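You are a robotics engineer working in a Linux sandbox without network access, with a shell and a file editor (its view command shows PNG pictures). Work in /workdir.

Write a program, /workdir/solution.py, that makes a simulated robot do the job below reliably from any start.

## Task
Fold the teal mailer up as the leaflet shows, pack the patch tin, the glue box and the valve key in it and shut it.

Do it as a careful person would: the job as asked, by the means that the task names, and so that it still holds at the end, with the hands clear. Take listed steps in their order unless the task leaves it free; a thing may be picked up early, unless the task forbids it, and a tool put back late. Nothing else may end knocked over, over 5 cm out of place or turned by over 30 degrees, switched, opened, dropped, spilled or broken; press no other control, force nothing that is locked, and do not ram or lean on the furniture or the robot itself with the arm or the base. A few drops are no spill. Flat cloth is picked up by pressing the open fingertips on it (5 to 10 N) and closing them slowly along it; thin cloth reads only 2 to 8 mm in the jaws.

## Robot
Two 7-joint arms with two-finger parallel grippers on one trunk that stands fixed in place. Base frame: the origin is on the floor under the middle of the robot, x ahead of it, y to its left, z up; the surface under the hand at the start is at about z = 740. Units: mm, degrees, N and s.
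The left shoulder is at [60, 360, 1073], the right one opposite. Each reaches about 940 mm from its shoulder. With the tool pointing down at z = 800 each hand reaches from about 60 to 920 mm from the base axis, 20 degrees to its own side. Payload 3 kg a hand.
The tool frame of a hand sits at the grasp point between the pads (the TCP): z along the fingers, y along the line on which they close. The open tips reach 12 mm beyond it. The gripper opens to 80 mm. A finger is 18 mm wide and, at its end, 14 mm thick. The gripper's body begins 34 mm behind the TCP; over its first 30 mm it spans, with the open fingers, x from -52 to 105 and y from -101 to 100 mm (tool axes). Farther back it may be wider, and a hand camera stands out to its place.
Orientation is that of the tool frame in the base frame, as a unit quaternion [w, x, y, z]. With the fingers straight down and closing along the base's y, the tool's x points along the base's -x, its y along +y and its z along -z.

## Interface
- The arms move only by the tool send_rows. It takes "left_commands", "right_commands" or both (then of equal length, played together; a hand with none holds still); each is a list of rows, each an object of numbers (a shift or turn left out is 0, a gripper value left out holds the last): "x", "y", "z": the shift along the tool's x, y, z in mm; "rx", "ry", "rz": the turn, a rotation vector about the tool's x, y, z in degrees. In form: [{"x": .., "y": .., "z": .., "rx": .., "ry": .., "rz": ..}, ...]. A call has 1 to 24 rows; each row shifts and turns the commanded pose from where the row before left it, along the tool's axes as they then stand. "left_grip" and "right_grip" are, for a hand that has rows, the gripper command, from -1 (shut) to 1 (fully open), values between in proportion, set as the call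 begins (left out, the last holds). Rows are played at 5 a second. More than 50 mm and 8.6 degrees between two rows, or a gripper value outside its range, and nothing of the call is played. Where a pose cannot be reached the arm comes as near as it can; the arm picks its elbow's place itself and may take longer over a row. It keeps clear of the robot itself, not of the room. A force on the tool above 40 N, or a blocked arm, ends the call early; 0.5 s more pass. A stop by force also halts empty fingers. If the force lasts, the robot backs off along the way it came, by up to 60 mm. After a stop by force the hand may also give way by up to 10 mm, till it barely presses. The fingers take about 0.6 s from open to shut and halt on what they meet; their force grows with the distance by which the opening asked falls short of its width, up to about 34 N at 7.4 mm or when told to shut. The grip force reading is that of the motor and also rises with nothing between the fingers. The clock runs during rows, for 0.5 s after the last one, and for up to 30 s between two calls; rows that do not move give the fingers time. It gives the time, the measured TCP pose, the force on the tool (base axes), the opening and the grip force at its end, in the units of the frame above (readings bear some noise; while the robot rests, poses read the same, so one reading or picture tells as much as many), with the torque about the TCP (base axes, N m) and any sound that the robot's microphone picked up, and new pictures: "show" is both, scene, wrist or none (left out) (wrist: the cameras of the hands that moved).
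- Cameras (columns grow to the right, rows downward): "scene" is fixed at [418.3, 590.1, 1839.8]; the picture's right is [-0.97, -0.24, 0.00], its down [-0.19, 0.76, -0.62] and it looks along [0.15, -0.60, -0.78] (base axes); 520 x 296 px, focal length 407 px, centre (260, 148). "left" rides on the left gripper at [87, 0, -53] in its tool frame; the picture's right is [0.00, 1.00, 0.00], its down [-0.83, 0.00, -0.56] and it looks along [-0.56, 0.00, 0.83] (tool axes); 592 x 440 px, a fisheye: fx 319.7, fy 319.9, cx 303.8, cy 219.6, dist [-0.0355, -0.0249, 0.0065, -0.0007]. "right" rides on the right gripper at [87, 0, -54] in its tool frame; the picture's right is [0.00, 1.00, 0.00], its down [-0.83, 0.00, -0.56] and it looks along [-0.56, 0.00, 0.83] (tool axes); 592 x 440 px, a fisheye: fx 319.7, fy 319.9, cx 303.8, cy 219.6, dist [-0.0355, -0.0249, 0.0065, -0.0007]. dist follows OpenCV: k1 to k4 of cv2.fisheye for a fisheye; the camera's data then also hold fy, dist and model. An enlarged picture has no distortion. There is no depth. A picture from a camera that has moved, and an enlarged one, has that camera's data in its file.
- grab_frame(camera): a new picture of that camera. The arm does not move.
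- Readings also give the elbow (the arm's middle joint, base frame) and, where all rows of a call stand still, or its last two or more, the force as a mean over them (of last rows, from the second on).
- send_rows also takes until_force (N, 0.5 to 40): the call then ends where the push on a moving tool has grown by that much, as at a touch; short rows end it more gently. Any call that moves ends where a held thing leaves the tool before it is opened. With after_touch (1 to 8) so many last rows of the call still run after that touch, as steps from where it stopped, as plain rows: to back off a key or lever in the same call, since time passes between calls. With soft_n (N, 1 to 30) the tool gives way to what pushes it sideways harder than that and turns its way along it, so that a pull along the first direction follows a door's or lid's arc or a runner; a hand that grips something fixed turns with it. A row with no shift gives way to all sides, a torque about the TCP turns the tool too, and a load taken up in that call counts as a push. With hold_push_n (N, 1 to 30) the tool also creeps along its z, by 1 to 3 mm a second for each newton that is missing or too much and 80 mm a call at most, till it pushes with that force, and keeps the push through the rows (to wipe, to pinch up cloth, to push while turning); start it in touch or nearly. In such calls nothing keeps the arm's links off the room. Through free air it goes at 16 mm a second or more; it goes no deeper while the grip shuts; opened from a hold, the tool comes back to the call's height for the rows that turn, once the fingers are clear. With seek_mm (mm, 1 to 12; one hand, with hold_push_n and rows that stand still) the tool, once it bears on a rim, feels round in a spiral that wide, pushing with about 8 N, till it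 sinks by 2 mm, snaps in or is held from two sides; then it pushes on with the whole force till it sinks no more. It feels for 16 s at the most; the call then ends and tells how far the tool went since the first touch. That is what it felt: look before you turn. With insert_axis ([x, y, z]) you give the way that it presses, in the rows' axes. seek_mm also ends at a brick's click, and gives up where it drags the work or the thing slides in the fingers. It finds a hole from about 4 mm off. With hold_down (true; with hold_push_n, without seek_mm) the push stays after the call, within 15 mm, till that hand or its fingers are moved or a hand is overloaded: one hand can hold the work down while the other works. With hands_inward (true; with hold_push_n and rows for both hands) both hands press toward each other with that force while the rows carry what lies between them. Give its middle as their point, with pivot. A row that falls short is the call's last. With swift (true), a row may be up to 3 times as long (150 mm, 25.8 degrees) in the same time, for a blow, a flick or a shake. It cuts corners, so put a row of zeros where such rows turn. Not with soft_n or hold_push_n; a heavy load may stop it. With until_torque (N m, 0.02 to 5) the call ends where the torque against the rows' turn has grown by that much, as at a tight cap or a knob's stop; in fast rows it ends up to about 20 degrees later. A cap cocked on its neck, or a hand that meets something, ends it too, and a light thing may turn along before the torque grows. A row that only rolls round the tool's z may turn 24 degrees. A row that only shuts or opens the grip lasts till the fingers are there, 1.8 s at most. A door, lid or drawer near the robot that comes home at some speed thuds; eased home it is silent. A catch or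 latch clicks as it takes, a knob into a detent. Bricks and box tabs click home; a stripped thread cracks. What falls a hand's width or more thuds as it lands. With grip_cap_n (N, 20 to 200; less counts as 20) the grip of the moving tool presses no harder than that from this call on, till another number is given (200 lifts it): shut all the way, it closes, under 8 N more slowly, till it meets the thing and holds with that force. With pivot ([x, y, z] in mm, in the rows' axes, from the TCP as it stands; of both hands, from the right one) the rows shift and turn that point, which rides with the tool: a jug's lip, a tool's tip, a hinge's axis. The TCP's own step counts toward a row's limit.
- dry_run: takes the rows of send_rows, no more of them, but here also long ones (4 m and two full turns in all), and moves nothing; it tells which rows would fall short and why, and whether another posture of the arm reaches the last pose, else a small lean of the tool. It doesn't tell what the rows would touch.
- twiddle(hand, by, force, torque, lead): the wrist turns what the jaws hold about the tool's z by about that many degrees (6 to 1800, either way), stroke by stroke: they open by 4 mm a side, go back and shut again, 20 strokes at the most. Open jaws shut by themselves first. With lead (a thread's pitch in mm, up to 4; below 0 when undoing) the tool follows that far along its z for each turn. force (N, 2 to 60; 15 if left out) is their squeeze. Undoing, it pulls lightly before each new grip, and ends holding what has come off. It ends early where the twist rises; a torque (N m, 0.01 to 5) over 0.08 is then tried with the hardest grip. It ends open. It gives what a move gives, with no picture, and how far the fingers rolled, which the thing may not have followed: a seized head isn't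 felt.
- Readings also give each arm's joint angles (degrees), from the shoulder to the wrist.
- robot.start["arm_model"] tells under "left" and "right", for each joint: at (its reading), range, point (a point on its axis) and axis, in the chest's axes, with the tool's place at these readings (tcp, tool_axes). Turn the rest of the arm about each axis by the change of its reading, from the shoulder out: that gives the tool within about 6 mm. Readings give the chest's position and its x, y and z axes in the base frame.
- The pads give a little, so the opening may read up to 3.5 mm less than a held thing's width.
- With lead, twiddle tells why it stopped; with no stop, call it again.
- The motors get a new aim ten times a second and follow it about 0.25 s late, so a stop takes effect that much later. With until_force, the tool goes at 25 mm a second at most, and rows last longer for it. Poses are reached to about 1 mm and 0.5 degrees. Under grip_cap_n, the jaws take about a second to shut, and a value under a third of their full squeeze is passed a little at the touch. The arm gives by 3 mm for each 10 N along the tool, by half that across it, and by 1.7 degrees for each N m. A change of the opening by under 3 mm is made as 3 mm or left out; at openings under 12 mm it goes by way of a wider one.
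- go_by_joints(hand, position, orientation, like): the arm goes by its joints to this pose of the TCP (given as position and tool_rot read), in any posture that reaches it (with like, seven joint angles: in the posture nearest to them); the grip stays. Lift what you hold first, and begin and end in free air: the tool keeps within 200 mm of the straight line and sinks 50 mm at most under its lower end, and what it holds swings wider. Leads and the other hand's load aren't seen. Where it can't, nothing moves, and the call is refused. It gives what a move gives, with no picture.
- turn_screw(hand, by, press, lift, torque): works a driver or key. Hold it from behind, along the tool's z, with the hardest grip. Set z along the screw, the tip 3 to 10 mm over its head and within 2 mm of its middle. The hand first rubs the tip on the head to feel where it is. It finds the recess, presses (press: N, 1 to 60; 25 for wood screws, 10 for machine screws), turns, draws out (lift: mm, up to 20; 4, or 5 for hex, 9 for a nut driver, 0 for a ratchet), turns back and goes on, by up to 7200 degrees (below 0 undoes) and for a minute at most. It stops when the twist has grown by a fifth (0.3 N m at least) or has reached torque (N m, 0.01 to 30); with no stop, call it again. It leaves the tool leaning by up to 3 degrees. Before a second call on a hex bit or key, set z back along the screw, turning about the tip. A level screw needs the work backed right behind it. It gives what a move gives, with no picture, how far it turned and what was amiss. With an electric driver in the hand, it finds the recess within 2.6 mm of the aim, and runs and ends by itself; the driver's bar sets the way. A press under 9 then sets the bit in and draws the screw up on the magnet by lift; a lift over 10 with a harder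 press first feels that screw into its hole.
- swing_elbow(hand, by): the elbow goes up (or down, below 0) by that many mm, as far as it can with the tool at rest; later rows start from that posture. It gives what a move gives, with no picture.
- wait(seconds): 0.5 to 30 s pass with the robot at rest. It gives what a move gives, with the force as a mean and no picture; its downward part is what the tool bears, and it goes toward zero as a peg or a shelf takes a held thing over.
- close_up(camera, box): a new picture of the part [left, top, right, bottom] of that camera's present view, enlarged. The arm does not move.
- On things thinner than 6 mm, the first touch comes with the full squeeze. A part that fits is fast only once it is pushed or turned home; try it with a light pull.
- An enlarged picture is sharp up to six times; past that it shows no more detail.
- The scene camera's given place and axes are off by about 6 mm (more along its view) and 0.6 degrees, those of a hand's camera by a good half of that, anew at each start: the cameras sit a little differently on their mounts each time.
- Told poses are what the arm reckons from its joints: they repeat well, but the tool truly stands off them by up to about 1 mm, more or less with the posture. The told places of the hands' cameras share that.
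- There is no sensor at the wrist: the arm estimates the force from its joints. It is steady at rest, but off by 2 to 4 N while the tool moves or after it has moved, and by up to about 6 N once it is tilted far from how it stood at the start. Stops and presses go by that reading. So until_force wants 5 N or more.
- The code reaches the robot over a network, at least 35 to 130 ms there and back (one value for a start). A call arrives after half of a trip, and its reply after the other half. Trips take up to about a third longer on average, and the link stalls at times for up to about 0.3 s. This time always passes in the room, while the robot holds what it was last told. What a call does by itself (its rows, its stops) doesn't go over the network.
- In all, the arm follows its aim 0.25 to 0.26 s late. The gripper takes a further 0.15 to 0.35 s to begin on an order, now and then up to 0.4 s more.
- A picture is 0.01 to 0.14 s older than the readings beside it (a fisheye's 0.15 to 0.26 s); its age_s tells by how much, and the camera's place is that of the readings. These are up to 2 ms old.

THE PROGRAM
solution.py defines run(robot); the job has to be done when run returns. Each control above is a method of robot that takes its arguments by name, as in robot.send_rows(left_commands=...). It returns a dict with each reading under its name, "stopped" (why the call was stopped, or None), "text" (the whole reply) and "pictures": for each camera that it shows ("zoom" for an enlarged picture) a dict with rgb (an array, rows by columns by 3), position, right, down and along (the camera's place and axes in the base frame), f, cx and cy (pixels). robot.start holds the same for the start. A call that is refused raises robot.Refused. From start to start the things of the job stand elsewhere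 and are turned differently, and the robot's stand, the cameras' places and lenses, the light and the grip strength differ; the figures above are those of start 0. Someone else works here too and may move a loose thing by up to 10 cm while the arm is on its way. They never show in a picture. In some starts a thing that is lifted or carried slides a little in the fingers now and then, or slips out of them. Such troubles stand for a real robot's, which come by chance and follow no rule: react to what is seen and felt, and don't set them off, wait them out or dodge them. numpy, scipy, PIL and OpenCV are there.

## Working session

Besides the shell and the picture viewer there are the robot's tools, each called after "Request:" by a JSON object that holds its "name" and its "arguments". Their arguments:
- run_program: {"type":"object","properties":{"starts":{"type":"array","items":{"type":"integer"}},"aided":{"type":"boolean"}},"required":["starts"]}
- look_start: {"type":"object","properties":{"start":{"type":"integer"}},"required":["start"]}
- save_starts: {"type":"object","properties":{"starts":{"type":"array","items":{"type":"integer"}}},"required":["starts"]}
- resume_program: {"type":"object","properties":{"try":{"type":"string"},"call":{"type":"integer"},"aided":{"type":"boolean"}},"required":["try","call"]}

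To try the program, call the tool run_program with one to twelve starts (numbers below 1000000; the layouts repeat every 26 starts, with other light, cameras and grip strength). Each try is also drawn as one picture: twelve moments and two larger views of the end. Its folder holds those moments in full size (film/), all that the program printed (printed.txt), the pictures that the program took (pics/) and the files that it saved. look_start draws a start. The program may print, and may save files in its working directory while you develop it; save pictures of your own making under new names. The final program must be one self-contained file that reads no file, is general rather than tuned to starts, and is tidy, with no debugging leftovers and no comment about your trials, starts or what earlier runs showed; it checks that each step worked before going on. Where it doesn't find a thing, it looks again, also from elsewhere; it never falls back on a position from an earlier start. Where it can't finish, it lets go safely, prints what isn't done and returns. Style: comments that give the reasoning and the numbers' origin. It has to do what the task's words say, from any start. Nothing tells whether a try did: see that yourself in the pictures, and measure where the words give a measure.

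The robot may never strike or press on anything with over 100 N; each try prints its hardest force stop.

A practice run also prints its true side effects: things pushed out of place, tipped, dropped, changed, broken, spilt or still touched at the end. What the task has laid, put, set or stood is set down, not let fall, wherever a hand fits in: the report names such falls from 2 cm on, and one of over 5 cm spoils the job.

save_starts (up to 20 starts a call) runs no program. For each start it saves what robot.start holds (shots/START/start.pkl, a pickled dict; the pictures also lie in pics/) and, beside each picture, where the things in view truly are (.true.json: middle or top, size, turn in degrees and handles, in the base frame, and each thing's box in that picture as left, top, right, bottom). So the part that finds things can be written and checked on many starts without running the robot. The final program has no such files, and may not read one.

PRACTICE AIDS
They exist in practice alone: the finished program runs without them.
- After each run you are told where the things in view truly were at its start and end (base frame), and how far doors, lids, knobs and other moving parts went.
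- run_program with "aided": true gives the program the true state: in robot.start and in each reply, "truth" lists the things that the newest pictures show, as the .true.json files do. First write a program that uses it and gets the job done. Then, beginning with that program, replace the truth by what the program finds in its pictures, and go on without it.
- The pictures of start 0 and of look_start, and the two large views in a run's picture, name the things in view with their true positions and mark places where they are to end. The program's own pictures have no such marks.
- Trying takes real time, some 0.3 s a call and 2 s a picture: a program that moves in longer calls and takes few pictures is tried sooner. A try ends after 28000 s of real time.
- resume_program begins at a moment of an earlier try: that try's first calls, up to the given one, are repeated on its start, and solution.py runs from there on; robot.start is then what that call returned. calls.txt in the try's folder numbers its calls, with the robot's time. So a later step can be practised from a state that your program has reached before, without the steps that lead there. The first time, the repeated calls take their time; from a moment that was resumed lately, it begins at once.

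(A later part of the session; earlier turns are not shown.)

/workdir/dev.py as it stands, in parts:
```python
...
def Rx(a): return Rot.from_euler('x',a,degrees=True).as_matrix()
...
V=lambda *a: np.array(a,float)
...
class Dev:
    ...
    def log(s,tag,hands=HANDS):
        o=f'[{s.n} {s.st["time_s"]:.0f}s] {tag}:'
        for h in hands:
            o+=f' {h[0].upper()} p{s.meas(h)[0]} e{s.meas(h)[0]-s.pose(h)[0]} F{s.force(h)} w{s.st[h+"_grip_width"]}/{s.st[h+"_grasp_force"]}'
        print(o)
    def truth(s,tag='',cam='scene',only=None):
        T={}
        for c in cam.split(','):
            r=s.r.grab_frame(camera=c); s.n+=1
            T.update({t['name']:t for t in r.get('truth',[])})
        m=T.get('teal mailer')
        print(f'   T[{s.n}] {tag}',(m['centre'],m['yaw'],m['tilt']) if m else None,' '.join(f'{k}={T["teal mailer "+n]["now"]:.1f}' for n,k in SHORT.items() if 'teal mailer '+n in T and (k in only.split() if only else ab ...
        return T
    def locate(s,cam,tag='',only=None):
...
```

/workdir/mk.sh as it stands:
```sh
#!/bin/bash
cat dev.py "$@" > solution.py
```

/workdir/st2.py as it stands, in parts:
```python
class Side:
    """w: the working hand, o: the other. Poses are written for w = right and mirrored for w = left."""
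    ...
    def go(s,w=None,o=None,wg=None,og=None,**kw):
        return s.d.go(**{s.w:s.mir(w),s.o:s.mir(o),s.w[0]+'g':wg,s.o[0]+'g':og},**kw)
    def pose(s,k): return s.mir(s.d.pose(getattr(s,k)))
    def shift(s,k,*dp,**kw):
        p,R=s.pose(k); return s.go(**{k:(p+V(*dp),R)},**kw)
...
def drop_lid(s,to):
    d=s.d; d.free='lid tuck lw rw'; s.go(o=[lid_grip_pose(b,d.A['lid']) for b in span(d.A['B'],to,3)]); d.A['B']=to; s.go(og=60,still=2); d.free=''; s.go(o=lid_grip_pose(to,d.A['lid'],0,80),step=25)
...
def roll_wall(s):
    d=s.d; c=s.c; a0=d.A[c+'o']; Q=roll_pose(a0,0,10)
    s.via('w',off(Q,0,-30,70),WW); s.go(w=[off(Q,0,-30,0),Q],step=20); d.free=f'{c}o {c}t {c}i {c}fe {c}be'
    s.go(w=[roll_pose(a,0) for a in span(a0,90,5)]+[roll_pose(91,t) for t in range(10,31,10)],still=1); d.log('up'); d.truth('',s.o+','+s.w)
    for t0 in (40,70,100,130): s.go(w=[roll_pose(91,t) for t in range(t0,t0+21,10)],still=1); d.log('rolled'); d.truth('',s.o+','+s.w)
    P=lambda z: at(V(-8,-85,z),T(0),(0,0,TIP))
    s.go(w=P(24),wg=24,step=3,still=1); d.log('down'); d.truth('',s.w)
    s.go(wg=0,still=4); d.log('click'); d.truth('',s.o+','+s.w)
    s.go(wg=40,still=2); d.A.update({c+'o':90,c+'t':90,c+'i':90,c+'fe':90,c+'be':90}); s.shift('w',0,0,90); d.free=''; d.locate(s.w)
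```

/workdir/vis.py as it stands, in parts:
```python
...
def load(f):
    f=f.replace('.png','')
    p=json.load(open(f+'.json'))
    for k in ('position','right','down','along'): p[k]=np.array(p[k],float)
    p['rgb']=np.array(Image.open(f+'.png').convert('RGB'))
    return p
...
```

```bash
cd /workdir && cat col.py && cat t4.py && cat vis.py && cat last.sh && cat mont.py && ls start0 start0/pics && cat shots/0/pics/*scene*.true.json | head -c 6000
```

```text
from dev import *
exec(open('/workdir/geo.py').read()); exec(open('/workdir/st2.py').read())
import cv2
_S={}
def samples(k):
    if k not in _S:
        P=np.array(PAN[k][3],float); o=[]
        for a,b in zip(P,np.roll(P,-1,0)): o+=list(np.linspace(a,b,int(np.linalg.norm(a-b)/1.5)+2))
        for u in np.arange(P[:,0].min(),P[:,0].max(),2.5):
            for v in np.arange(P[:,1].min(),P[:,1].max(),2.5):
                if cv2.pointPolygonTest(P.astype(np.float32),(float(u),float(v)),False)>0: o.append((u,v))
        _S[k]=np.c_[o,np.full(len(o),1.5)]
    return _S[k]
def parts(w):
    h=w/2; P={}
    for n,g in (('f+',1),('f-',-1)):
        P[n]=[((-8.8,8.8),sorted((g*h,g*(h+14))),(-6,12.2)),((-9.5,9.5),sorted((g*(h+1),g*(h+18))),(-20,-6)),((-10.5,10.5),sorted((g*(h+1),g*(h+24))),(-36,-20))]
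    P['body']=[((-19,19),(-101,101),(-50,-34)),((-25,25),(-101,101),(-85,-50)),((-31,31),(-90,90),(-102,-85))]
    P['l7']=[((-44,44),(-44,44),(-260,-102))]
    P['blk']=[((-52,-20),(-16,16),(-83,-45))]
    P['cam']=[((70,105),(-22,22),(-72,-35)),((20,80),(-15,15),(-100,-70))]
    return P
def sdf(X,b):
    b=np.array(b,float); q=np.abs(X-b.mean(1))-(b[:,1]-b[:,0])/2
def hpts(pose,w):
    p,R=pose; o={}
    for n,bs in parts(w).items():
        X=[]
        for b in bs:
            g=[np.linspace(lo,hi,max(2,int((hi-lo)/6)+1)) for lo,hi in b]; G=np.stack(np.meshgrid(*g),-1).reshape(-1,3); X.append(G[sdf(G,b)>-.1])
        o[n]=np.vstack(X)@R.T+p
    return o
def chk(pose,w,A,lim=8,other=None,skip=''):
    p,R=pose; out=[]
    for k in PAN:
        if k in skip.split(): continue
        Rk,t=xf(k,A); X=(samples(k)@Rk.T+t-p)@R; X=X[(abs(X[:,0])<120)&(abs(X[:,1])<115)&(X[:,2]<25)]
        if not len(X): continue
        for n,bs in parts(w).items():
            d=min(sdf(X,b).min() for b in bs)-1.5
            if d<lim: out.append((round(d,1),n,k))
    H=hpts(pose,w)
    for n,X in H.items():
        if X[:,2].min()<lim: out.append((round(X[:,2].min(),1),n,'TABLE'))
    if other is not None and np.linalg.norm(other[0][0]-p)<330:
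        (p2,R2),w2=other
        for n,X in H.items():
            for n2,bs in parts(w2).items():
                d=min(sdf((X-p2)@R2,b).min() for b in bs)
                if d<lim+10: out.append((round(d,1),n,'O'+n2))
    return ' '.join(f'{n}/{k}:{d}' for d,n,k in sorted(out))
def draw(fn,hands,A,views=((180,25),(-90,5),(180,89.9)),s=1.3,c=V(0,0,70),size=480):
    ims=[]
    for az,el in views:
        e=V(cosd(az)*cosd(el),sind(az)*cosd(el),sind(el)); r=np.cross(Z,e); r/=np.linalg.norm(r); up=np.cross(e,r); F=[]
        for k in PAN:
            Rk,t=xf(k,A); P=np.c_[PAN[k][3],np.full(len(PAN[k][3]),1.5)]@Rk.T+t; F.append((P,(150,140,20)))
        for ((p,R),w),col in zip(hands,((60,60,220),(40,160,40))):
            for n,bs in parts(w).items():
                for b in bs:
                    for i in range(3):
                        for j in (0,1):
                            q=np.zeros((4,3)); q[:,i]=b[i][j]; q[:,(i+1)%3]=np.array(b[(i+1)%3])[[0,0,1,1]]; q[:,(i+2)%3]=np.array(b[(i+2)%3])[[0,1,1,0]]; F.append((q@R.T+p,col))
        im=np.full((size,size,3),255,np.uint8)
        for P,col in F: cv2.polylines(im,[np.int32(np.c_[size/2+s*(P-c)@r,size/2-s*(P-c)@up]*8)],True,col,1,cv2.LINE_AA,3)
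        ims.append(im)
    cv2.imwrite(fn,np.hstack(ims))

import inspect
class Mock(Dev):
    def __init__(s,A={},L=(V(0,255,200),T(-90)),R=(V(-50,-255,200),T(0))):
        s.A=dict(A); s.free=''; s.o=V(0,0,0); s.Rb=np.eye(3); s.cmd={'left':L,'right':R}; s.w={'left':80,'right':80}; s.n=0; s.path=[]
    def meas(s,h): return s.pose(h)
    def force(s,h): return V(0,0,0)
    def log(s,*a): pass
    def truth(s,*a): pass
    def locate(s,*a): pass
    def go(s,left=None,right=None,lg=None,rg=None,**kw):
        W={h:([w] if isinstance(w,tuple) else list(w)) for h,w in (('left',left),('right',right)) if w is not None}; bad={}
        for h,g in (('left',lg),('right',rg)):
            if g is not None: s.w[h]=g
        for h in W:
            o='left' if h=='right' else 'right'
            for P in W[h]:
                p0,R0=s.cmd[h]; rv=Rot.from_matrix(R0.T@P[1]).as_rotvec(); n=int(max(np.linalg.norm(P[0]-p0)/20,np.degrees(np.linalg.norm(rv))/12))+1
                for k in range(1,n+1):
                    Q=(p0+(P[0]-p0)*k/n,R0@Rot.from_rotvec(rv*k/n).as_matrix()); s.path.append({h:Q,o:s.cmd[o]})
                    if s.check:
                      for x in chk(Q,s.w[h],s.A,3,(s.cmd[o],s.w[o]),s.free+' base').split():
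                        a,b=x.split(':')
                        if not(a[0]=='f' and a.endswith('TABLE')) and float(b)<(8 if '/O' in a else 3): bad[a]=min(bad.get(a,99),float(b))
                s.cmd[h]=P
        if bad:
            f=[x for x in inspect.stack() if x.function not in('go','shift','via','hold','unhold')][0]; print(f.function,f.lineno,list(W),bad)
        return True
    check=True
from col import *
d=Mock(dict(B=14),L=(V(85,0,70),T(-180,BACK,8)),R=(V(-160,-28,30),RF)); R,L=Side(d,'right'),Side(d,'left')
front_wall(d); back_wall(d); ears(R); ears(L); grip_lid(L,86); flap_up(L); roll_wall(L); drop_lid(L,80); grip_lid(R,86); flap_up(R); roll_wall(R)
import numpy as np, json, cv2
from PIL import Image
def load(f):
    f=f.replace('.png','')
    p=json.load(open(f+'.json'))
    for k in ('position','right','down','along'): p[k]=np.array(p[k],float)
    p['rgb']=np.array(Image.open(f+'.png').convert('RGB'))
    return p
def project(pic,P):
    d=np.asarray(P,float)-pic['position']
    x,y,z=d@pic['right'],d@pic['down'],d@pic['along']
    if pic.get('model')=='fisheye':
        r=np.maximum(np.hypot(x,y),1e-9);th=np.arctan2(r,z);k=pic['dist']
        td=th*(1+k[0]*th**2+k[1]*th**4+k[2]*th**6+k[3]*th**8)
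        return np.stack([pic['cx']+pic['f']*td*x/r,pic['cy']+pic['fy']*td*y/r],-1)
    z=np.maximum(z,1e-6)
    return np.stack([pic['cx']+pic['f']*x/z,pic['cy']+pic.get('fy',pic['f'])*y/z],-1)
def ortho(pic,c,yaw,ur,vr,z,s):
    u=np.arange(ur[0],ur[1],1/s);v=np.arange(vr[0],vr[1],1/s)
    U,V=np.meshgrid(u,v,indexing='ij')
    a=np.radians(yaw)
    P=np.stack([c[0]+U*np.cos(a)-V*np.sin(a),c[1]+U*np.sin(a)+V*np.cos(a),U*0+z],-1)
    m=project(pic,P).astype(np.float32)
    return cv2.remap(pic['rgb'],m[...,0],m[...,1],cv2.INTER_CUBIC)
#!/bin/bash
d=$(ls -d /workdir/runs/* | tail -1); echo $d; cat $d/printed.txt
import sys
from PIL import Image, ImageDraw
def mont(files,out,cols=3,w=None,rot=0):
    ims=[Image.open(f).convert('RGB').rotate(rot) for f in files]
    if w: ims=[i.resize((w,int(i.height*w/i.width)),Image.LANCZOS) for i in ims]
    W=max(i.width for i in ims);H=max(i.height for i in ims)
    M=Image.new('RGB',(W*cols,H*((len(ims)+cols-1)//cols)))
    for k,i in enumerate(ims):
        ImageDraw.Draw(i).text((3,3),files[k].split('/')[-1],fill=(255,255,0))
        M.paste(i,((k%cols)*W,(k//cols)*H))
    M.save(out)
if __name__=='__main__':
    mont(sys.argv[4:],sys.argv[1],int(sys.argv[2]),int(sys.argv[3]) or None)
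start0:
pics

start0/pics:
000_left.json
000_left.png
000_right.json
000_right.png
000_scene.json
000_scene.png
{"time_s": 0.0, "things": [{"name": "teal mailer", "centre": [546.0, -165.0, 742.0], "size": [176.0, 103.0, 3.0], "yaw": -112.0, "tilt": 0, "foot_top_z": [740.0, 743.0], "box": [252, 157, 307, 199]}, {"name": "patch tin", "centre": [590.0, 109.0, 748.0], "size": [50.0, 50.0, 16.0], "yaw": -172.0, "tilt": 0, "foot_top_z": [740.0, 756.0], "box": [235, 235, 252, 253]}, {"name": "teal mailer inside", "top": [549.0, -167.0, 743.0], "size": [132.0, 76.0], "yaw": -112.0}, {"name": "glue box", "centre": [459.0, -467.0, 748.0], "size": [90.0, 24.0, 16.0], "yaw": 111.0, "tilt": 0, "foot_top_z": [740.0, 756.0]}, {"name": "valve key", "centre": [573.0, -454.0, 748.0], "size": [84.0, 28.0, 16.0], "yaw": 155.0, "tilt": 0, "foot_top_z": [740.0, 756.0]}, {"name": "teal mailer right inner wall", "centre": [478.0, -334.0, 742.0], "handles": [[470.0, -353.0, 742.0]], "moves": "turns", "axis": [-0.93, 0.37, 0.0], "pivot": [488.0, -307.0, 742.0], "now": -0.0, "shut_open": [90.0, 0.0], "box": [305, 134, 324, 149]}, {"name": "teal mailer right wall top", "centre": [490.0, -304.0, 742.0], "moves": "turns", "axis": [-0.93, 0.37, 0.0], "pivot": [491.0, -301.0, 742.0], "now": -0.0, "shut_open": [90.0, 0.0]}, {"name": "teal mailer left inner wall", "centre": [613.0, 3.0, 742.0], "handles": [[621.0, 22.0, 742.0]], "moves": "turns", "axis": [0.93, -0.37, 0.0], "pivot": [603.0, -23.0, 742.0], "now": -0.0, "shut_open": [90.0, 0.0], "box": [229, 197, 264, 226]}, {"name": "teal mailer left wall top", "centre": [602.0, -26.0, 742.0], "moves": "turns", "axis": [0.93, -0.37, 0.0], "pivot": [600.0, -30.0, 742.0], "now": -0.0, "shut_open": [90.0, 0.0], "box": [239, 196, 265, 213]}, {"name": "teal mailer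 right outer wall", "centre": [502.0, -274.0, 742.0], "moves": "turns", "axis": [-0.93, 0.37, 0.0], "pivot": [513.0, -247.0, 742.0], "now": 0.0, "shut_open": [90.0, 0.0], "box": [296, 144, 316, 162]}, {"name": "teal mailer left outer wall", "centre": [590.0, -56.0, 742.0], "moves": "turns", "axis": [0.93, -0.37, 0.0], "pivot": [579.0, -84.0, 742.0], "now": 0.0, "shut_open": [90.0, 0.0], "box": [239, 183, 277, 213]}, {"name": "teal mailer left front ear", "centre": [512.0, -36.0, 742.0], "handles": [[522.0, -22.0, 742.0]], "moves": "turns", "axis": [0.93, -0.37, 0.0], "pivot": [502.0, -56.0, 742.0], "now": 0.0, "shut_open": [90.0, 0.0], "box": [270, 198, 292, 216]}, {"name": "teal mailer right back ear", "centre": [579.0, -295.0, 741.0], "handles": [[569.0, -309.0, 741.0]], "moves": "turns", "axis": [-0.93, 0.37, 0.0], "pivot": [589.0, -275.0, 741.0], "now": -0.0, "shut_open": [90.0, 0.0]}, {"name": "teal mailer left back ear", "centre": [659.0, -95.0, 741.0], "handles": [[662.0, -78.0, 742.0]], "moves": "turns", "axis": [0.93, -0.37, 0.0], "pivot": [653.0, -117.0, 741.0], "now": 0.0, "shut_open": [90.0, 0.0]}, {"name": "teal mailer right lid wing", "centre": [657.0, -316.0, 741.0], "handles": [[659.0, -338.0, 741.0]], "moves": "turns", "axis": [-0.93, 0.37, 0.0], "pivot": [663.0, -296.0, 741.0], "now": 0.0, "shut_open": [90.0, 0.0]}, {"name": "teal mailer right front ear", "centre": [432.0, -235.0, 742.0], "handles": [[429.0, -253.0, 742.0]], "moves": "turns", "axis": [-0.93, 0.37, 0.0], "pivot": [439.0, -214.0, 742.0], "now": 0.0, "shut_open": [90.0, 0.0], "box": [308, 154, 324, 170]}]}
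```

View /workdir/start0/pics/000_scene.png

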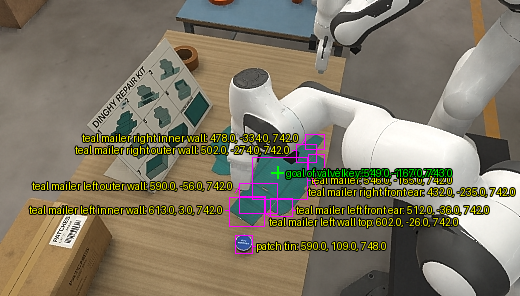

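```bash
cd /workdir && ls runs/048 runs/048/film && cat runs/048/printed.txt && ls runs/048/pics | tail -5
```

```text
ls: cannot access 'runs/048': No such file or directory
ls: cannot access 'runs/048/film': No such file or directory
```

```bash
cd /workdir && ls runs | tail -8; ./last.sh; d=$(ls -d runs/* | tail -1); ls $d $d/film; tail -5 $d/calls.txt
```

```text
041_start15
042_start15
043_start15
044_start15
045_start15
046_start15
047_start15
048_start15
/workdir/runs/048_start15
   T[2]  ([510.0, 18.0, 742.0], -86.0, 0) F=89.5 B=88.1 lfe=89.8 lbe=89.8 lo=90.3 lt=69.3 li=110.7 lid=4.3 lw=0.9 rw=1.6
[-11.6 -84.8  38.5]
[3 285s] 4: L p[-10.5  85.   38.3] e[1.  0.1 0.4] F[-2.1  1.3  4.1] w9.5/38.5 R p[ 48.8 -85.1 162.5] e[ 0.1 -0.4  0. ] F[-0.8 -0.7  5.9] w2.0/38.4
   T[4] 4 ([511.0, 18.0, 742.0], -86.0, 0) F=89.5 B=88.2 lo=90.4 lt=72.9 li=107.3
[5 286s] 8: L p[-10.3  84.8  38. ] e[1.3 0.  0.7] F[-1.8  0.1  5.7] w10.5/37.8 R p[ 48.8 -85.1 162.5] e[ 0.1 -0.4  0. ] F[-0.6 -1.   5.7] w2.0/38.3
   T[6] 8 ([511.0, 18.0, 742.0], -86.0, 0) F=89.5 B=88.2 lo=90.4 lt=78.0 li=102.3
  ! 7 heard: click
[7 287s] 12: L p[-10.4  84.3  37.4] e[ 1.2 -0.5  0.7] F[-2.9  1.7  9.9] w11.9/38.2 R p[ 48.8 -85.2 162.5] e[ 0.1 -0.5  0. ] F[-1.2 -1.2  6.3] w2.0/37.7
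   T[8] 12 ([511.0, 17.0, 742.0], -86.0, 0) F=89.6 B=88.3 lo=90.4 lt=80.9 li=99.5
[9 288s] 16: L p[-10.   84.2  36.9] e[ 1.6 -0.6  0.8] F[-2.9  0.6  9.3] w13.3/38.4 R p[ 48.8 -85.2 162.5] e[ 0.1 -0.5  0. ] F[-1.4 -1.5  6. ] w2.0/38.3
   T[10] 16 ([511.0, 18.0, 742.0], -86.0, 0) F=89.6 B=88.3 lo=90.4 lt=82.5 li=97.9
[11 290s] 20: L p[-10.3  83.9  36.4] e[ 1.2 -0.9  0.9] F[-0.7  1.1  7.7] w14.6/38.2 R p[ 48.8 -85.2 162.5] e[ 0.1 -0.5  0. ] F[-1.2 -1.1  6. ] w2.0/37.9
   T[12] 20 ([511.0, 17.0, 742.0], -86.0, 0) F=89.6 B=88.4 lo=90.4 lt=83.8 li=96.7
[13 291s] 24: L p[-10.3  83.6  35.9] e[ 1.2 -1.2  1. ] F[-1.5  0.9  7.6] w16.3/38.5 R p[ 48.8 -85.2 162.5] e[ 0.1 -0.5  0. ] F[-0.8 -0.4  5.9] w2.0/38.0
   T[14] 24 ([511.0, 17.0, 741.0], -86.0, 0) F=89.6 B=88.4 lo=90.4 lt=84.8 li=95.7
[15 294s] open: L p[-10.2  84.   37. ] e[ 1.3 -0.8  2.1] F[-1.4 -0.   0.6] w36.0/0.1 R p[ 48.6 -84.8 162.5] e[-0.1 -0.1  0. ] F[-0.5 -0.6  5.9] w2.0/38.2
   T[16] open ([511.0, 18.0, 742.0], -86.0, 0) F=89.6 B=88.6 lo=89.5 lt=83.3 li=96.0
[17 296s] back: L p[-11.6  83.9  37.1] e[-0.1 -0.9 -1.4] F[-1.5  0.  -0.1] w36.0/0.0 R p[ 48.5 -84.9 162.5] e[-0.2 -0.2  0. ] F[-0.5 -0.3  6.3] w2.0/38.3
   T[18] back ([511.0, 18.0, 742.0], -86.0, 0) F=89.6 B=88.8 lo=89.5 lt=83.3 li=96.0
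runs/048_start15:
calls.txt
film
film.png
pics
printed.txt
solution.py

runs/048_start15/film:
00_281s.png
01_281s.png
02_281s.png
03_281s.png
04_281s.png
05_281s.png
06_296s.png
07_296s.png
08_296s.png
09_296s.png
10_296s.png
11_296s.png
204 291.3 s grab_frame
205 293.9 s send_rows
206 294.0 s grab_frame
207 295.6 s send_rows
208 295.7 s grab_frame
```

```bash
cd /workdir && python3 - <<'E'
import re
s=open('st2.py').read()
old=s[s.index("    s.go(wg=0,still=4); d.log('click')"):]
new='''    s.go(wg=0,still=4); d.log('clamp'); d.truth('',s.o+','+s.w)
    Q=s.pose('w')
    s.go(w=[(Q[0]-V(0,0,a*.15),Rx(-a)@Q[1]) for a in range(2,23,2)],still=1); d.log('lean'); d.truth('',s.o)
    s.go(wg=36,still=3); s.go(w=Q,turn=5); d.A.update({c+'o':90,c+'t':90,c+'i':90,c+'fe':90,c+'be':90}); s.shift('w',0,0,90); d.free=''; d.locate(s.w)
'''
s=s.replace(old,new)
open('st2.py','w').write(s)
E
cat > e9.py <<'E'
def main(robot):
    d=Dev(robot); d.locate('left,right'); R,L=Side(d,'right'),Side(d,'left')
    L.shift('w',0,0,90); d.A.update(B=88.8,lid=4); drop_lid(L,80); d.locate('left,right,scene')
    L.shift('o',0,-20,30)
    for f,a in ((grip_lid,(R,88)),(flap_up,(R,)),(roll_wall,(R,)),(drop_lid,(R,88))):
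        print('@@',f.__name__,d.n); f(*a)
    d.locate('left,right,scene')
E
./mk.sh geo.py st2.py e9.py
```

```text
(no output)
```

Request:
{"name": "resume_program", "arguments": {"try": "048", "call": 208, "aided": true}}

```text
refused: try: one of 037_start15, 038_start15, 039_start15, 040_start15, 041_start15, 042_start15, 043_start15, 044_start15, 045_start15, 046_start15, 047_start15, 048_start15
```

Request:
{"name": "resume_program", "arguments": {"try": "048_start15", "call": 208, "aided": true}}

```text
start 15: the program ran to its end; ended at 362 s after 57 calls; force stops 0; side effects: rk box lid is still touched; rk box flap is still touched; picture: runs/049_start15/film.png
truly, at the start (base frame, mm): teal mailer middle [571.0, 50.0, 742.0], turned -90.0 degrees; patch tin middle [810.0, 338.0, 748.0], turned 35.0 degrees; teal mailer inside top [575.0, 50.0, 743.0], turned -90.0 degrees; glue box middle [575.0, -290.0, 748.0], turned 49.0 degrees; valve key middle [660.0, -222.0, 748.0], turned -101.0 degrees; teal mailer left inner wall middle [573.0, 232.0, 742.0], turned to -0.0 degrees (shut 90.0, open 0.0); teal mailer left wall top middle [573.0, 200.0, 742.0], turned to -0.0 degrees (shut 90.0, open 0.0); teal mailer left outer wall middle [572.0, 168.0, 742.0], turned to 0.0 degrees (shut 90.0, open 0.0); teal mailer left back ear middle [651.0, 157.0, 741.0], turned to 0.0 degrees (shut 90.0, open 0.0); teal mailer right inner wall middle [570.0, -131.0, 742.0], turned to -0.0 degrees (shut 90.0, open 0.0); teal mailer left front ear middle [493.0, 159.0, 742.0], turned to 0.0 degrees (shut 90.0, open 0.0); teal mailer right wall top middle [570.0, -99.0, 742.0], turned to -0.0 degrees (shut 90.0, open 0.0); teal mailer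 left lid wing middle [732.0, 147.0, 741.0], turned to 0.0 degrees (shut 90.0, open 0.0); teal mailer right outer wall middle [570.0, -67.0, 742.0], turned to 0.0 degrees (shut 90.0, open 0.0); teal mailer right front ear middle [491.0, -56.0, 742.0], turned to 0.0 degrees (shut 90.0, open 0.0); teal mailer right back ear middle [649.0, -58.0, 741.0], turned to -0.0 degrees (shut 90.0, open 0.0)
truly, at the end (base frame, mm): teal mailer middle [515.0, 35.0, 742.0], turned -85.0 degrees; patch tin middle [810.0, 338.0, 748.0], turned 35.0 degrees; teal mailer inside top [519.0, 35.0, 743.0], turned -85.0 degrees; glue box middle [510.0, -324.0, 748.0], turned 47.0 degrees; valve key middle [660.0, -222.0, 748.0], turned -101.0 degrees; teal mailer right inner wall middle [522.0, -46.0, 773.0], turned to 97.3 degrees (shut 90.0, open 0.0); teal mailer right outer wall middle [523.0, -53.0, 771.0], turned to 89.6 degrees (shut 90.0, open 0.0); teal mailer right front ear middle [493.0, -52.0, 770.0], turned to 89.4 degrees (shut 90.0, open 0.0); teal mailer right wall top middle [523.0, -50.0, 800.0], turned to 81.9 degrees (shut 90.0, open 0.0); teal mailer left lid wing middle [560.0, 138.0, 850.0], turned to 0.8 degrees (shut 90.0, open 0.0); teal mailer tuck flap middle [570.0, 40.0, 925.0], turned to -0.4 degrees (shut 90.0, open 0.0); teal mailer lid middle [569.0, 40.0, 850.0], turned to -0.1 degrees (shut 90.0, open 0.0); teal mailer front wall middle [463.0, 31.0, 770.0], turned to 89.1 degrees (shut 90.0, open 0.0); teal mailer right lid wing middle [577.0, -58.0, 850.0], turned to 0.5 degrees (shut 90.0, open 0.0); teal mailer back wall middle [567.0, 40.0, 771.0], turned to 88.9 degrees (shut 90.0, open 0.0); teal mailer left wall top middle [508.0, 120.0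, 800.0], turned to 83.3 degrees (shut 90.0, open 0.0)
truly, parts that move: teal mailer left inner wall turns from 90 (shut) to 0 (open) degrees: -0 at the start, -0 to 110.7 on the way, 95.9 at the end; teal mailer left wall top turns from 90 (shut) to 0 (open) degrees: -0 at the start, -0 to 96.9 on the way, 83.3 at the end; teal mailer left outer wall turns from 90 (shut) to 0 (open) degrees: 0 at the start, 0 to 90.4 on the way, 89.5 at the end; teal mailer left back ear turns from 90 (shut) to 0 (open) degrees: 0 at the start, 0 to 89.9 on the way, 89.4 at the end; teal mailer right inner wall turns from 90 (shut) to 0 (open) degrees: -0 at the start, -0 to 110.9 on the way, 97.3 at the end; teal mailer left front ear turns from 90 (shut) to 0 (open) degrees: 0 at the start, 0 to 89.9 on the way, 89.4 at the end; teal mailer right wall top turns from 90 (shut) to 0 (open) degrees: -0 at the start, -0 to 99.4 on the way, 81.9 at the end; teal mailer left lid wing turns from 90 (shut) to 0 (open) degrees: 0 at the start, 0 to 0.9 on the way, 0.8 at the end
 0.8  1.6 -0.1] F[-0.5 -2.4  4.4] w2.7/38.2 R p[  -8.1 -107.   102.1] e[-0.1 -1.3 -2.8] F[-0.  -2.6  1.4] w46.2/0.1
   T[37]  ([513.0, 37.0, 742.0], -85.0, 0) rfe=90.9 lbe=89.4 rbe=90.1 lt=83.3 ro=90.4 rt=18.8 ri=12.5 lw=0.8
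[38 348s] rolled: L p[ 56.1  64.9 159.9] e[ 0.8  1.8 -0. ] F[ 0.2 -0.5  4.6] w2.7/37.8 R p[ -8.  -89.9  88.9] e[ 0.  -1.4 -2.9] F[-0.3 -4.1  0.4] w46.2/0.1
   T[40]  ([514.0, 37.0, 742.0], -85.0, 0) F=89.6 rfe=90.9 rbe=90.1 lt=83.3 ro=90.4 rt=49.5 ri=11.8 lw=0.8
[41 350s] rolled: L p[ 56.   64.4 159.8] e[ 0.7  1.3 -0.1] F[-0.7 -2.   4.6] w2.7/37.9 R p[ -8.  -75.1  70.8] e[ 0.  -0.9 -2.5] F[ 0.6 -2.2  2. ] w46.2/0.1
   T[43]  ([514.0, 37.0, 742.0], -85.0, 0) F=89.6 B=88.4 rfe=90.9 rbe=90.0 ro=90.4 rt=80.2 ri=10.0 lw=0.8
[44 351s] rolled: L p[ 56.   63.9 159.7] e[ 0.8  0.8 -0.2] F[-2.5 -3.   3.4] w2.7/38.4 R p[ -7.6 -74.3  52.1] e[ 0.4 -0.4 -2.1] F[ 0.1 -1.6  2.5] w46.6/0.5
   T[46]  ([514.0, 36.0, 742.0], -85.0, 0) F=89.6 B=88.5 rfe=90.8 rbe=89.9 ro=90.4 rt=99.4 ri=18.1 lw=0.8
[47 353s] rolled: L p[ 56.2  63.4 159.3] e[ 0.9  0.3 -0.6] F[-1.2 -5.   2.5] w2.7/38.0 R p[ -7.6 -86.7  38.1] e[ 0.4 -0.4 -2.4] F[0.1 0.4 0.3] w46.6/1.2
   T[49]  ([514.0, 35.0, 742.0], -85.0, 0) F=89.6 B=88.5 rfe=90.2 rbe=89.8 ro=90.3 rt=99.3 ri=47.5 lw=0.8
[50 354s] down: L p[ 55.8  61.9 159.6] e[ 0.6 -1.2 -0.3] F[-0.1 -8.   1. ] w2.7/38.3 R p[ -7.3 -83.7  35.1] e[ 0.7  1.3 -1.1] F[0.4 4.1 2.4] w24.5/1.7
   T[51]  ([515.0, 32.0, 742.0], -84.0, 0) F=89.6 B=88.5 rfe=89.4 rbe=89.4 ro=89.0 rt=98.1 ri=62.4 lw=0.8
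[52 357s] clamp: L p[ 56.4  63.9 159.5] e[ 1.2  0.8 -0.4] F[-2.  -4.9  1.1] w2.7/38.0 R p[ -7.2 -86.1  36. ] e[ 0.8 -1.1 -0.2] F[ 0.1 -0.1  6.3] w9.2/38.2
   T[54]  ([515.0, 35.0, 741.0], -85.0, 0) F=88.3 B=88.5 rfe=89.6 rbe=89.6 ro=90.1 rt=69.1 ri=110.9 lw=0.8
  ! 55 heard: click
[55 360s] lean: L p[ 56.3  63.9 159.5] e[ 1.1  0.8 -0.4] F[-1.1 -2.8  0.4] w2.7/37.9 R p[ -7.3 -85.   33.7] e[0.7 0.  0.8] F[-2.  -3.1 10.5] w15.3/38.7
   T[56]  ([515.0, 35.0, 741.0], -85.0, 0) F=88.5 B=88.7 rfe=89.9 rbe=89.9 ro=90.4 rt=83.4 ri=97.1 lw=0.8
  ! 57 right hand out of reach, approached as far as the arm can: row 1 (row 1: the arm can't take that pose from this posture; short by 0.0 mm and 4.0 degrees)
[57 362s] short: L p[ 56.3  63.8 159.6] e[ 1.1  0.7 -0.3] F[ 0.2 -0.9  2.4] w2.7/38.0 R p[ -6.8 -85.5  35.5] e[0. 0. 0.] F[ 0.  -2.4  0.5] w36.0/0.1
{'left': [32.7, 18.9, -17.3, 128.7, 87.6, 55.5, -136.7], 'right': [159.5, -64.8, -115.0, 112.4, -77.9, 76.6, 78.3]}
ABORT
```

```bash
cd /workdir && ./last.sh | head -40 | cut -c1-260
```

```text
/workdir/runs/049_start15
   T[2]  ([511.0, 18.0, 742.0], -86.0, 0) F=89.6 B=88.8 lfe=89.4 lbe=89.4 lo=89.5 lt=83.3 li=96.0 lid=3.5 lw=0.9 rw=1.2
   T[9]  ([513.0, 35.0, 741.0], -85.0, 0) F=89.6 B=89.3 lfe=89.4 rfe=90.9 lbe=89.4 lo=89.5 lt=83.3 li=95.9 lw=0.9
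@@ grip_lid 10
   T[13]  ([513.0, 35.0, 741.0], -85.0, 0) F=89.6 B=89.3 lfe=89.4 rfe=90.9 lo=89.5 lt=83.3 li=95.9 lw=0.9
[16 313s] lid pinch: L p[ 53.3  64.2 159.1] e[ 0.6  0.3 -0.9] F[ 0.4 -1.7  2. ] w2.7/37.8
[17 314s] lid up: L p[ 57.2  64.4 159.4] e[ 0.8  0.4 -0.5] F[-1.  -2.2  4.4] w2.7/37.9
   T[19]  ([515.0, 35.0, 742.0], -85.0, 1) F=89.6 B=89.3 lfe=89.4 rbe=70.6 lo=89.5 lt=83.3 li=95.9 lw=0.9
@@ flap_up 19
   T[23] rolled ([515.0, 38.0, 758.0], -85.0, 11) B=89.3 lfe=89.4 lbe=89.4 lo=89.5 lt=83.3 li=95.9 lw=0.8
   T[26] under ([515.0, 38.0, 758.0], -85.0, 11) rfe=90.9 lbe=89.4 lo=89.5 lt=83.3 li=95.9 ro=0.8 lw=0.8
[27 329s] flap 25: L p[ 57.5  65.3 159.6] e[ 1.2  1.3 -0.3] F[-0.4 -2.5  3.2] w2.7/37.7 R p[ -42.2 -200.5   37.7] e[-0.2 -1.4 -2.6] F[-0.2 -2.  -1.2] w0.0/29.5
   T[28]  ([512.0, 35.0, 745.0], -85.0, 4) rfe=90.9 lbe=89.4 rbe=70.8 lt=83.3 li=95.9 ro=12.1 rt=10.1 ri=9.1 lid=2.9 lw=0.8
   T[32]  ([514.0, 36.0, 742.0], -85.0, 0) B=88.0 lfe=89.4 lbe=89.4 lo=89.5 lt=83.3 li=95.9 rt=2.1 ri=1.4 lw=0.8
@@ roll_wall 32
[35 347s] up: L p[ 56.1  64.7 159.8] e[ 0.8  1.6 -0.1] F[-0.5 -2.4  4.4] w2.7/38.2 R p[  -8.1 -107.   102.1] e[-0.1 -1.3 -2.8] F[-0.  -2.6  1.4] w46.2/0.1
   T[37]  ([513.0, 37.0, 742.0], -85.0, 0) rfe=90.9 lbe=89.4 rbe=90.1 lt=83.3 ro=90.4 rt=18.8 ri=12.5 lw=0.8
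[38 348s] rolled: L p[ 56.1  64.9 159.9] e[ 0.8  1.8 -0. ] F[ 0.2 -0.5  4.6] w2.7/37.8 R p[ -8.  -89.9  88.9] e[ 0.  -1.4 -2.9] F[-0.3 -4.1  0.4] w46.2/0.1
   T[40]  ([514.0, 37.0, 742.0], -85.0, 0) F=89.6 rfe=90.9 rbe=90.1 lt=83.3 ro=90.4 rt=49.5 ri=11.8 lw=0.8
[41 350s] rolled: L p[ 56.   64.4 159.8] e[ 0.7  1.3 -0.1] F[-0.7 -2.   4.6] w2.7/37.9 R p[ -8.  -75.1  70.8] e[ 0.  -0.9 -2.5] F[ 0.6 -2.2  2. ] w46.2/0.1
   T[43]  ([514.0, 37.0, 742.0], -85.0, 0) F=89.6 B=88.4 rfe=90.9 rbe=90.0 ro=90.4 rt=80.2 ri=10.0 lw=0.8
[44 351s] rolled: L p[ 56.   63.9 159.7] e[ 0.8  0.8 -0.2] F[-2.5 -3.   3.4] w2.7/38.4 R p[ -7.6 -74.3  52.1] e[ 0.4 -0.4 -2.1] F[ 0.1 -1.6  2.5] w46.6/0.5
   T[46]  ([514.0, 36.0, 742.0], -85.0, 0) F=89.6 B=88.5 rfe=90.8 rbe=89.9 ro=90.4 rt=99.4 ri=18.1 lw=0.8
[47 353s] rolled: L p[ 56.2  63.4 159.3] e[ 0.9  0.3 -0.6] F[-1.2 -5.   2.5] w2.7/38.0 R p[ -7.6 -86.7  38.1] e[ 0.4 -0.4 -2.4] F[0.1 0.4 0.3] w46.6/1.2
   T[49]  ([514.0, 35.0, 742.0], -85.0, 0) F=89.6 B=88.5 rfe=90.2 rbe=89.8 ro=90.3 rt=99.3 ri=47.5 lw=0.8
[50 354s] down: L p[ 55.8  61.9 159.6] e[ 0.6 -1.2 -0.3] F[-0.1 -8.   1. ] w2.7/38.3 R p[ -7.3 -83.7  35.1] e[ 0.7  1.3 -1.1] F[0.4 4.1 2.4] w24.5/1.7
   T[51]  ([515.0, 32.0, 742.0], -84.0, 0) F=89.6 B=88.5 rfe=89.4 rbe=89.4 ro=89.0 rt=98.1 ri=62.4 lw=0.8
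[52 357s] clamp: L p[ 56.4  63.9 159.5] e[ 1.2  0.8 -0.4] F[-2.  -4.9  1.1] w2.7/38.0 R p[ -7.2 -86.1  36. ] e[ 0.8 -1.1 -0.2] F[ 0.1 -0.1  6.3] w9.2/38.2
   T[54]  ([515.0, 35.0, 741.0], -85.0, 0) F=88.3 B=88.5 rfe=89.6 rbe=89.6 ro=90.1 rt=69.1 ri=110.9 lw=0.8
  ! 55 heard: click
[55 360s] lean: L p[ 56.3  63.9 159.5] e[ 1.1  0.8 -0.4] F[-1.1 -2.8  0.4] w2.7/37.9 R p[ -7.3 -85.   33.7] e[0.7 0.  0.8] F[-2.  -3.1 10.5] w15.3/38.7
   T[56]  ([515.0, 35.0, 741.0], -85.0, 0) F=88.5 B=88.7 rfe=89.9 rbe=89.9 ro=90.4 rt=83.4 ri=97.1 lw=0.8
  ! 57 right hand out of reach, approached as far as the arm can: row 1 (row 1: the arm can't take that pose from this posture; short by 0.0 mm and 4.0 degrees)
[57 362s] short: L p[ 56.3  63.8 159.6] e[ 1.1  0.7 -0.3] F[ 0.2 -0.9  2.4] w2.7/38.0 R p[ -6.8 -85.5  35.5] e[0. 0. 0.] F[ 0.  -2.4  0.5] w36.0/0.1
{'left': [32.7, 18.9, -17.3, 128.7, 87.6, 55.5, -136.7], 'right': [159.5, -64.8, -115.0, 112.4, -77.9, 76.6, 78.3]}
ABORT
```

View /workdir/runs/049_start15/film.png

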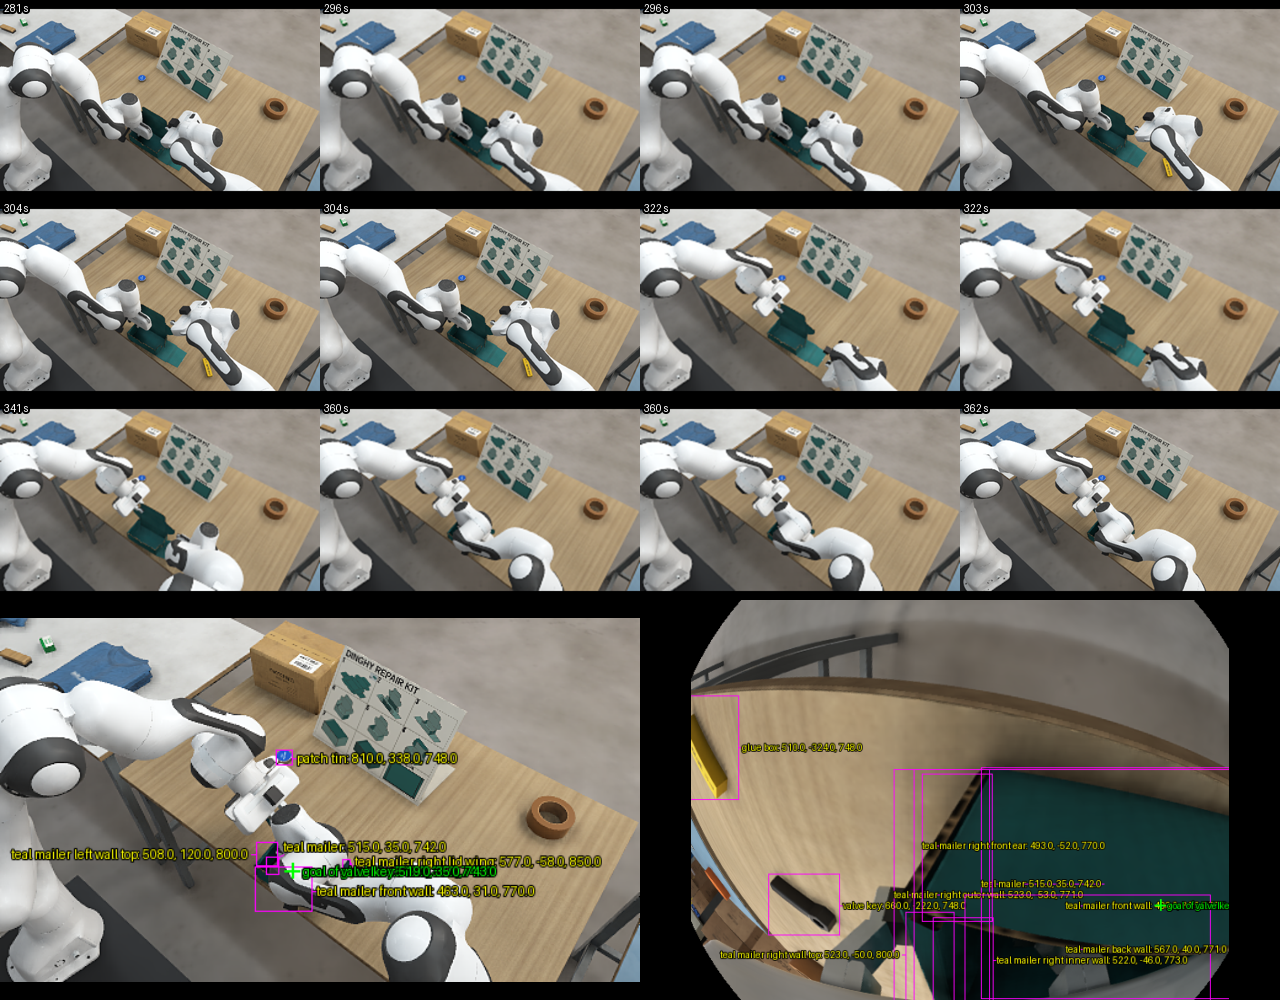

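```bash
cd /workdir && python3 - <<'E'
import json,glob,pickle
for s in range(26):
    T={}
    for f in glob.glob(f'shots/{s}/pics/*.true.json'):
        for t in json.load(open(f))['things']: T[t['name']]=t
    st=pickle.load(open(f'shots/{s}/start.pkl','rb'))
    g=lambda n:(T[n]['centre'][:2],T[n]['yaw']) if n in T else None
    print(s,g('teal mailer'),g('patch tin'),g('glue box'),g('valve key'),st['chest position'], [round(x) for x in st['left_position']],[round(x) for x in st['right_position']])
E
cat kin.py | head -60
```

```text
0 ([546.0, -165.0], -112.0) ([590.0, 109.0], -172.0) ([459.0, -467.0], 111.0) ([573.0, -454.0], 155.0) [-0.0, 0.0, 1073.0] [579, 34, 1038] [475, -475, 974]
1 ([470.0, -61.0], -106.0) ([402.0, 141.0], 94.0) ([490.0, -323.0], 66.0) ([446.0, -501.0], -4.0) [-0.2, -0.1, 1073.0] [635, 44, 993] [556, -410, 998]
2 ([571.0, -33.0], -63.0) ([576.0, 194.0], 173.0) ([507.0, -455.0], -88.0) ([614.0, -309.0], 112.0) [-0.3, -0.0, 1073.1] [583, 142, 1077] [516, -280, 1002]
3 ([523.0, -224.0], -81.0) ([540.0, 140.0], 179.0) ([500.0, -507.0], 54.0) ([701.0, -490.0], 128.0) [0.1, 0.0, 1072.9] [484, -33, 1058] [407, -515, 1019]
4 ([616.0, 50.0], -63.0) ([607.0, 324.0], -101.0) ([755.0, -228.0], 21.0) ([645.0, -298.0], -39.0) [-0.1, 0.2, 1073.1] [511, 182, 1010] [461, -230, 1054]
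5 ([574.0, -62.0], -88.0) ([713.0, 197.0], -168.0) ([794.0, -274.0], -123.0) ([699.0, -385.0], -101.0) [0.0, -0.0, 1073.2] [553, 140, 1017] [485, -331, 979]
6 ([551.0, -71.0], -103.0) ([510.0, 188.0], -118.0) ([543.0, -387.0], 134.0) ([622.0, -283.0], -71.0) [-0.0, -0.0, 1073.0] [571, 103, 1053] [504, -344, 1064]
7 ([580.0, -29.0], -91.0) ([483.0, 162.0], 170.0) ([481.0, -317.0], 36.0) ([596.0, -383.0], -120.0) [-0.2, 0.1, 1073.0] [519, 96, 1055] [531, -355, 1067]
8 ([614.0, -112.0], -113.0) ([804.0, 213.0], 41.0) ([723.0, -351.0], -18.0) ([510.0, -377.0], 96.0) [0.1, 0.0, 1072.9] [649, 174, 1052] [450, -265, 1064]
9 ([602.0, -142.0], -73.0) ([692.0, 129.0], 52.0) ([514.0, -473.0], -140.0) ([480.0, -351.0], 165.0) [-0.0, 0.1, 1073.2] [483, 49, 991] [477, -388, 1007]
10 ([589.0, -3.0], -71.0) ([596.0, 318.0], -133.0) ([510.0, -316.0], -150.0) ([701.0, -302.0], 60.0) [0.0, -0.1, 1073.0] [630, 275, 1018] [600, -345, 1015]
11 ([548.0, -33.0], -71.0) ([726.0, 246.0], 133.0) ([640.0, -403.0], 13.0) ([583.0, -288.0], -177.0) [-0.1, 0.1, 1073.1] [578, 185, 992] [546, -296, 1077]
12 ([558.0, -57.0], -122.0) ([572.0, 179.0], -55.0) ([571.0, -320.0], 99.0) ([717.0, -391.0], -35.0) [-0.1, 0.1, 1073.2] [480, 65, 982] [422, -297, 1013]
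13 ([596.0, -60.0], -107.0) ([556.0, 159.0], -114.0) ([510.0, -338.0], -79.0) ([608.0, -337.0], -116.0) [-0.1, 0.1, 1073.0] [480, 70, 1029] [424, -328, 1006]
14 ([580.0, -56.0], -116.0) ([461.0, 148.0], -58.0) ([438.0, -360.0], 147.0) ([661.0, -338.0], -146.0) [0.1, -0.0, 1073.0] [675, 152, 1006] [413, -323, 1073]
15 ([571.0, 50.0], -90.0) ([810.0, 338.0], 35.0) ([575.0, -290.0], 49.0) ([660.0, -222.0], -101.0) [-0.0, 0.1, 1073.1] [604, 296, 975] [552, -246, 997]
16 ([617.0, -70.0], -76.0) ([595.0, 244.0], 30.0) ([625.0, -492.0], -25.0) ([728.0, -340.0], 165.0) [-0.1, 0.1, 1073.0] [564, 154, 978] [542, -441, 1002]
17 ([613.0, -23.0], -74.0) ([765.0, 284.0], -12.0) ([597.0, -361.0], 78.0) ([527.0, -245.0], -136.0) [0.0, -0.0, 1073.0] [510, 113, 1058] [441, -291, 1012]
18 ([512.0, -63.0], -65.0) ([561.0, 260.0], -139.0) ([570.0, -383.0], 148.0) ([754.0, -208.0], -108.0) [0.0, 0.0, 1073.2] [566, 93, 995] [436, -285, 982]
19 ([465.0, -114.0], -124.0) ([541.0, 251.0], 120.0) ([412.0, -436.0], -118.0) ([647.0, -468.0], -46.0) [-0.2, 0.0, 1073.1] [406, 59, 1072] [453, -429, 1065]
20 ([611.0, -97.0], -103.0) ([688.0, 248.0], -17.0) ([668.0, -336.0], -2.0) ([842.0, -316.0], -76.0) [-0.0, -0.1, 1073.0] [560, 172, 1037] [476, -273, 974]
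21 ([579.0, -91.0], -63.0) ([666.0, 224.0], -27.0) ([561.0, -323.0], 174.0) ([546.0, -438.0], -2.0) [0.2, -0.2, 1073.1] [654, 108, 1042] [416, -310, 1051]
22 ([562.0, 71.0], -92.0) ([455.0, 262.0], 148.0) ([666.0, -201.0], 167.0) ([481.0, -334.0], 63.0) [0.1, -0.1, 1072.9] [621, 204, 973] [586, -311, 1055]
23 ([556.0, -111.0], -69.0) ([636.0, 196.0], 149.0) ([801.0, -238.0], 32.0) ([803.0, -345.0], -15.0) [0.1, -0.0, 1073.0] [479, 78, 1044] [573, -327, 999]
24 ([496.0, -48.0], -115.0) ([456.0, 175.0], 81.0) ([509.0, -456.0], 37.0) ([571.0, -349.0], -155.0) [0.2, 0.2, 1073.0] [554, 106, 1022] [508, -331, 1073]
25 ([577.0, -69.0], -83.0) ([618.0, 298.0], 167.0) ([444.0, -200.0], 109.0) ([731.0, -252.0], -154.0) [0.1, -0.0, 1072.9] [574, 211, 977] [612, -276, 1024]
import numpy as np, pickle
from scipy.spatial.transform import Rotation as Rot
from dev import *
_s=pickle.load(open('/workdir/shots/7/start.pkl','rb')); AM=_s['arm_model']; CH=V(0,0,1073)
def rod(a,t):
    K=np.array([[0,-a[2],a[1]],[a[2],0,-a[0]],[-a[1],a[0],0]]); return np.eye(3)+np.sin(t)*K+(1-np.cos(t))*K@K
def fk(h,q):
    m=AM[h]; R=np.eye(3); t=np.zeros(3); P=[];A=[]
    for i in range(7):
        p=V(*m['point'][i]); a=V(*m['axis'][i]); a/=np.linalg.norm(a)
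        P.append(R@p+t+CH); A.append(R@a)
        r=rod(a,np.radians(q[i]-m['at'][i])); t=t+R@(p-r@p); R=R@r
    return R@V(*m['tcp'])+t+CH, R@np.array(m['tool_axes']).T, np.array(P), np.array(A)
def ik(h,p,R,q0,null=None,n=200):
    q=np.array(q0,float); lim=np.array(AM[h]['range'])
    for it in range(n):
        pc,Rc,P,A=fk(h,q)
        e=np.r_[(p-pc)/300,Rot.from_matrix(R@Rc.T).as_rotvec()]
        J=np.r_[np.cross(A,pc-P).T/300,A.T]
        Ji=J.T@np.linalg.inv(J@J.T+1e-4*np.eye(6))
        dq=Ji@e
        if null is not None and it<n-20:
            dq+=(np.eye(7)-Ji@J)@np.radians(null-q)*.3
        dq*=min(1,.3/max(1e-9,abs(dq).max()))
        q=np.clip(q+np.degrees(dq),lim[:,0]+2,lim[:,1]-2)
        if np.linalg.norm(e)<1e-4 and abs(dq).max()<1e-3: break
    return q,np.linalg.norm(e)
def caps(h,q):
    p,R,P,A=fk(h,q); E,W=P[3],P[4]; f=A[4]*np.sign(A[4]@(W-E))
    z=R[:,2]; j7=p-z*((p-W)@z)
    return {'upper':(P[0],P[2],60),'elbow':(E-A[3]*60,E+A[3]*60,60),'fore':(W-f*384,W-f*200,60),'fore2':(W-f*200,W,55),
     'w6':(W-A[5]*60,W+A[5]*60,55),'l7':(j7-z*50,p-z*100,45),
     'hand':(p-z*62-R[:,1]*75,p-z*62+R[:,1]*75,30),'cam':(p-z*55+R[:,0]*40,p-z*55+R[:,0]*87,22)}
def segd(a,b,c,d):
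    t=np.linspace(0,1,25)[:,None]; X=a+(b-a)*t; u=d-c
    s=np.clip((X-c)@u/(u@u),0,1)[:,None]; return np.linalg.norm(X-c-s*u,axis=1).min()
def clear(ql,qr,k=3):
    L,Rr=caps('left',ql),caps('right',qr)
    return sorted((round(segd(*a[:2],*b[:2])-a[2]-b[2]),i,j) for i,a in L.items() for j,b in Rr.items())[:k]
QL=V(20,0,0,125,0,55,20); QR=V(20,0,0,125,0,55,20)
if __name__=='__main__':
    import json
    for s in json.load(open('runs/019_start16/stops.json')):
        ql,qr=s['left_joint angles'],s['right_joint angles']
        print(fk('left',ql)[0]-s['left_position'],fk('right',qr)[0]-s['right_position'],clear(ql,qr,4),s['left_ft_force'])
    o=V(579.7,-29.1,740)
    def t(pl,RL,pr,RR):
        ql,el=ik('left',o+pl,RL,QL,QL); qr,er=ik('right',o+pr,RR,QR,QR); print(ql,qr,round(el,3),round(er,3),clear(ql,qr))
    t(V(30,-20,60),Rx(-10)@Ry(8)@Rz(-180)@D,V(-130,-30,60),D)
    t(V(5,45,15),Rx(-20)@Rz(-90)@D,V(-15,-35,15),Ry(-3)@Rz(90)@D)
    t(V(130,-10,15),Rx(-25)@Ry(10)@Rz(-180)@D,V(-15,-35,15),Ry(-3)@Rz(90)@D)
    t(V(0,60,15),Rx(-15)@D,V(0,-150,15),D)
```

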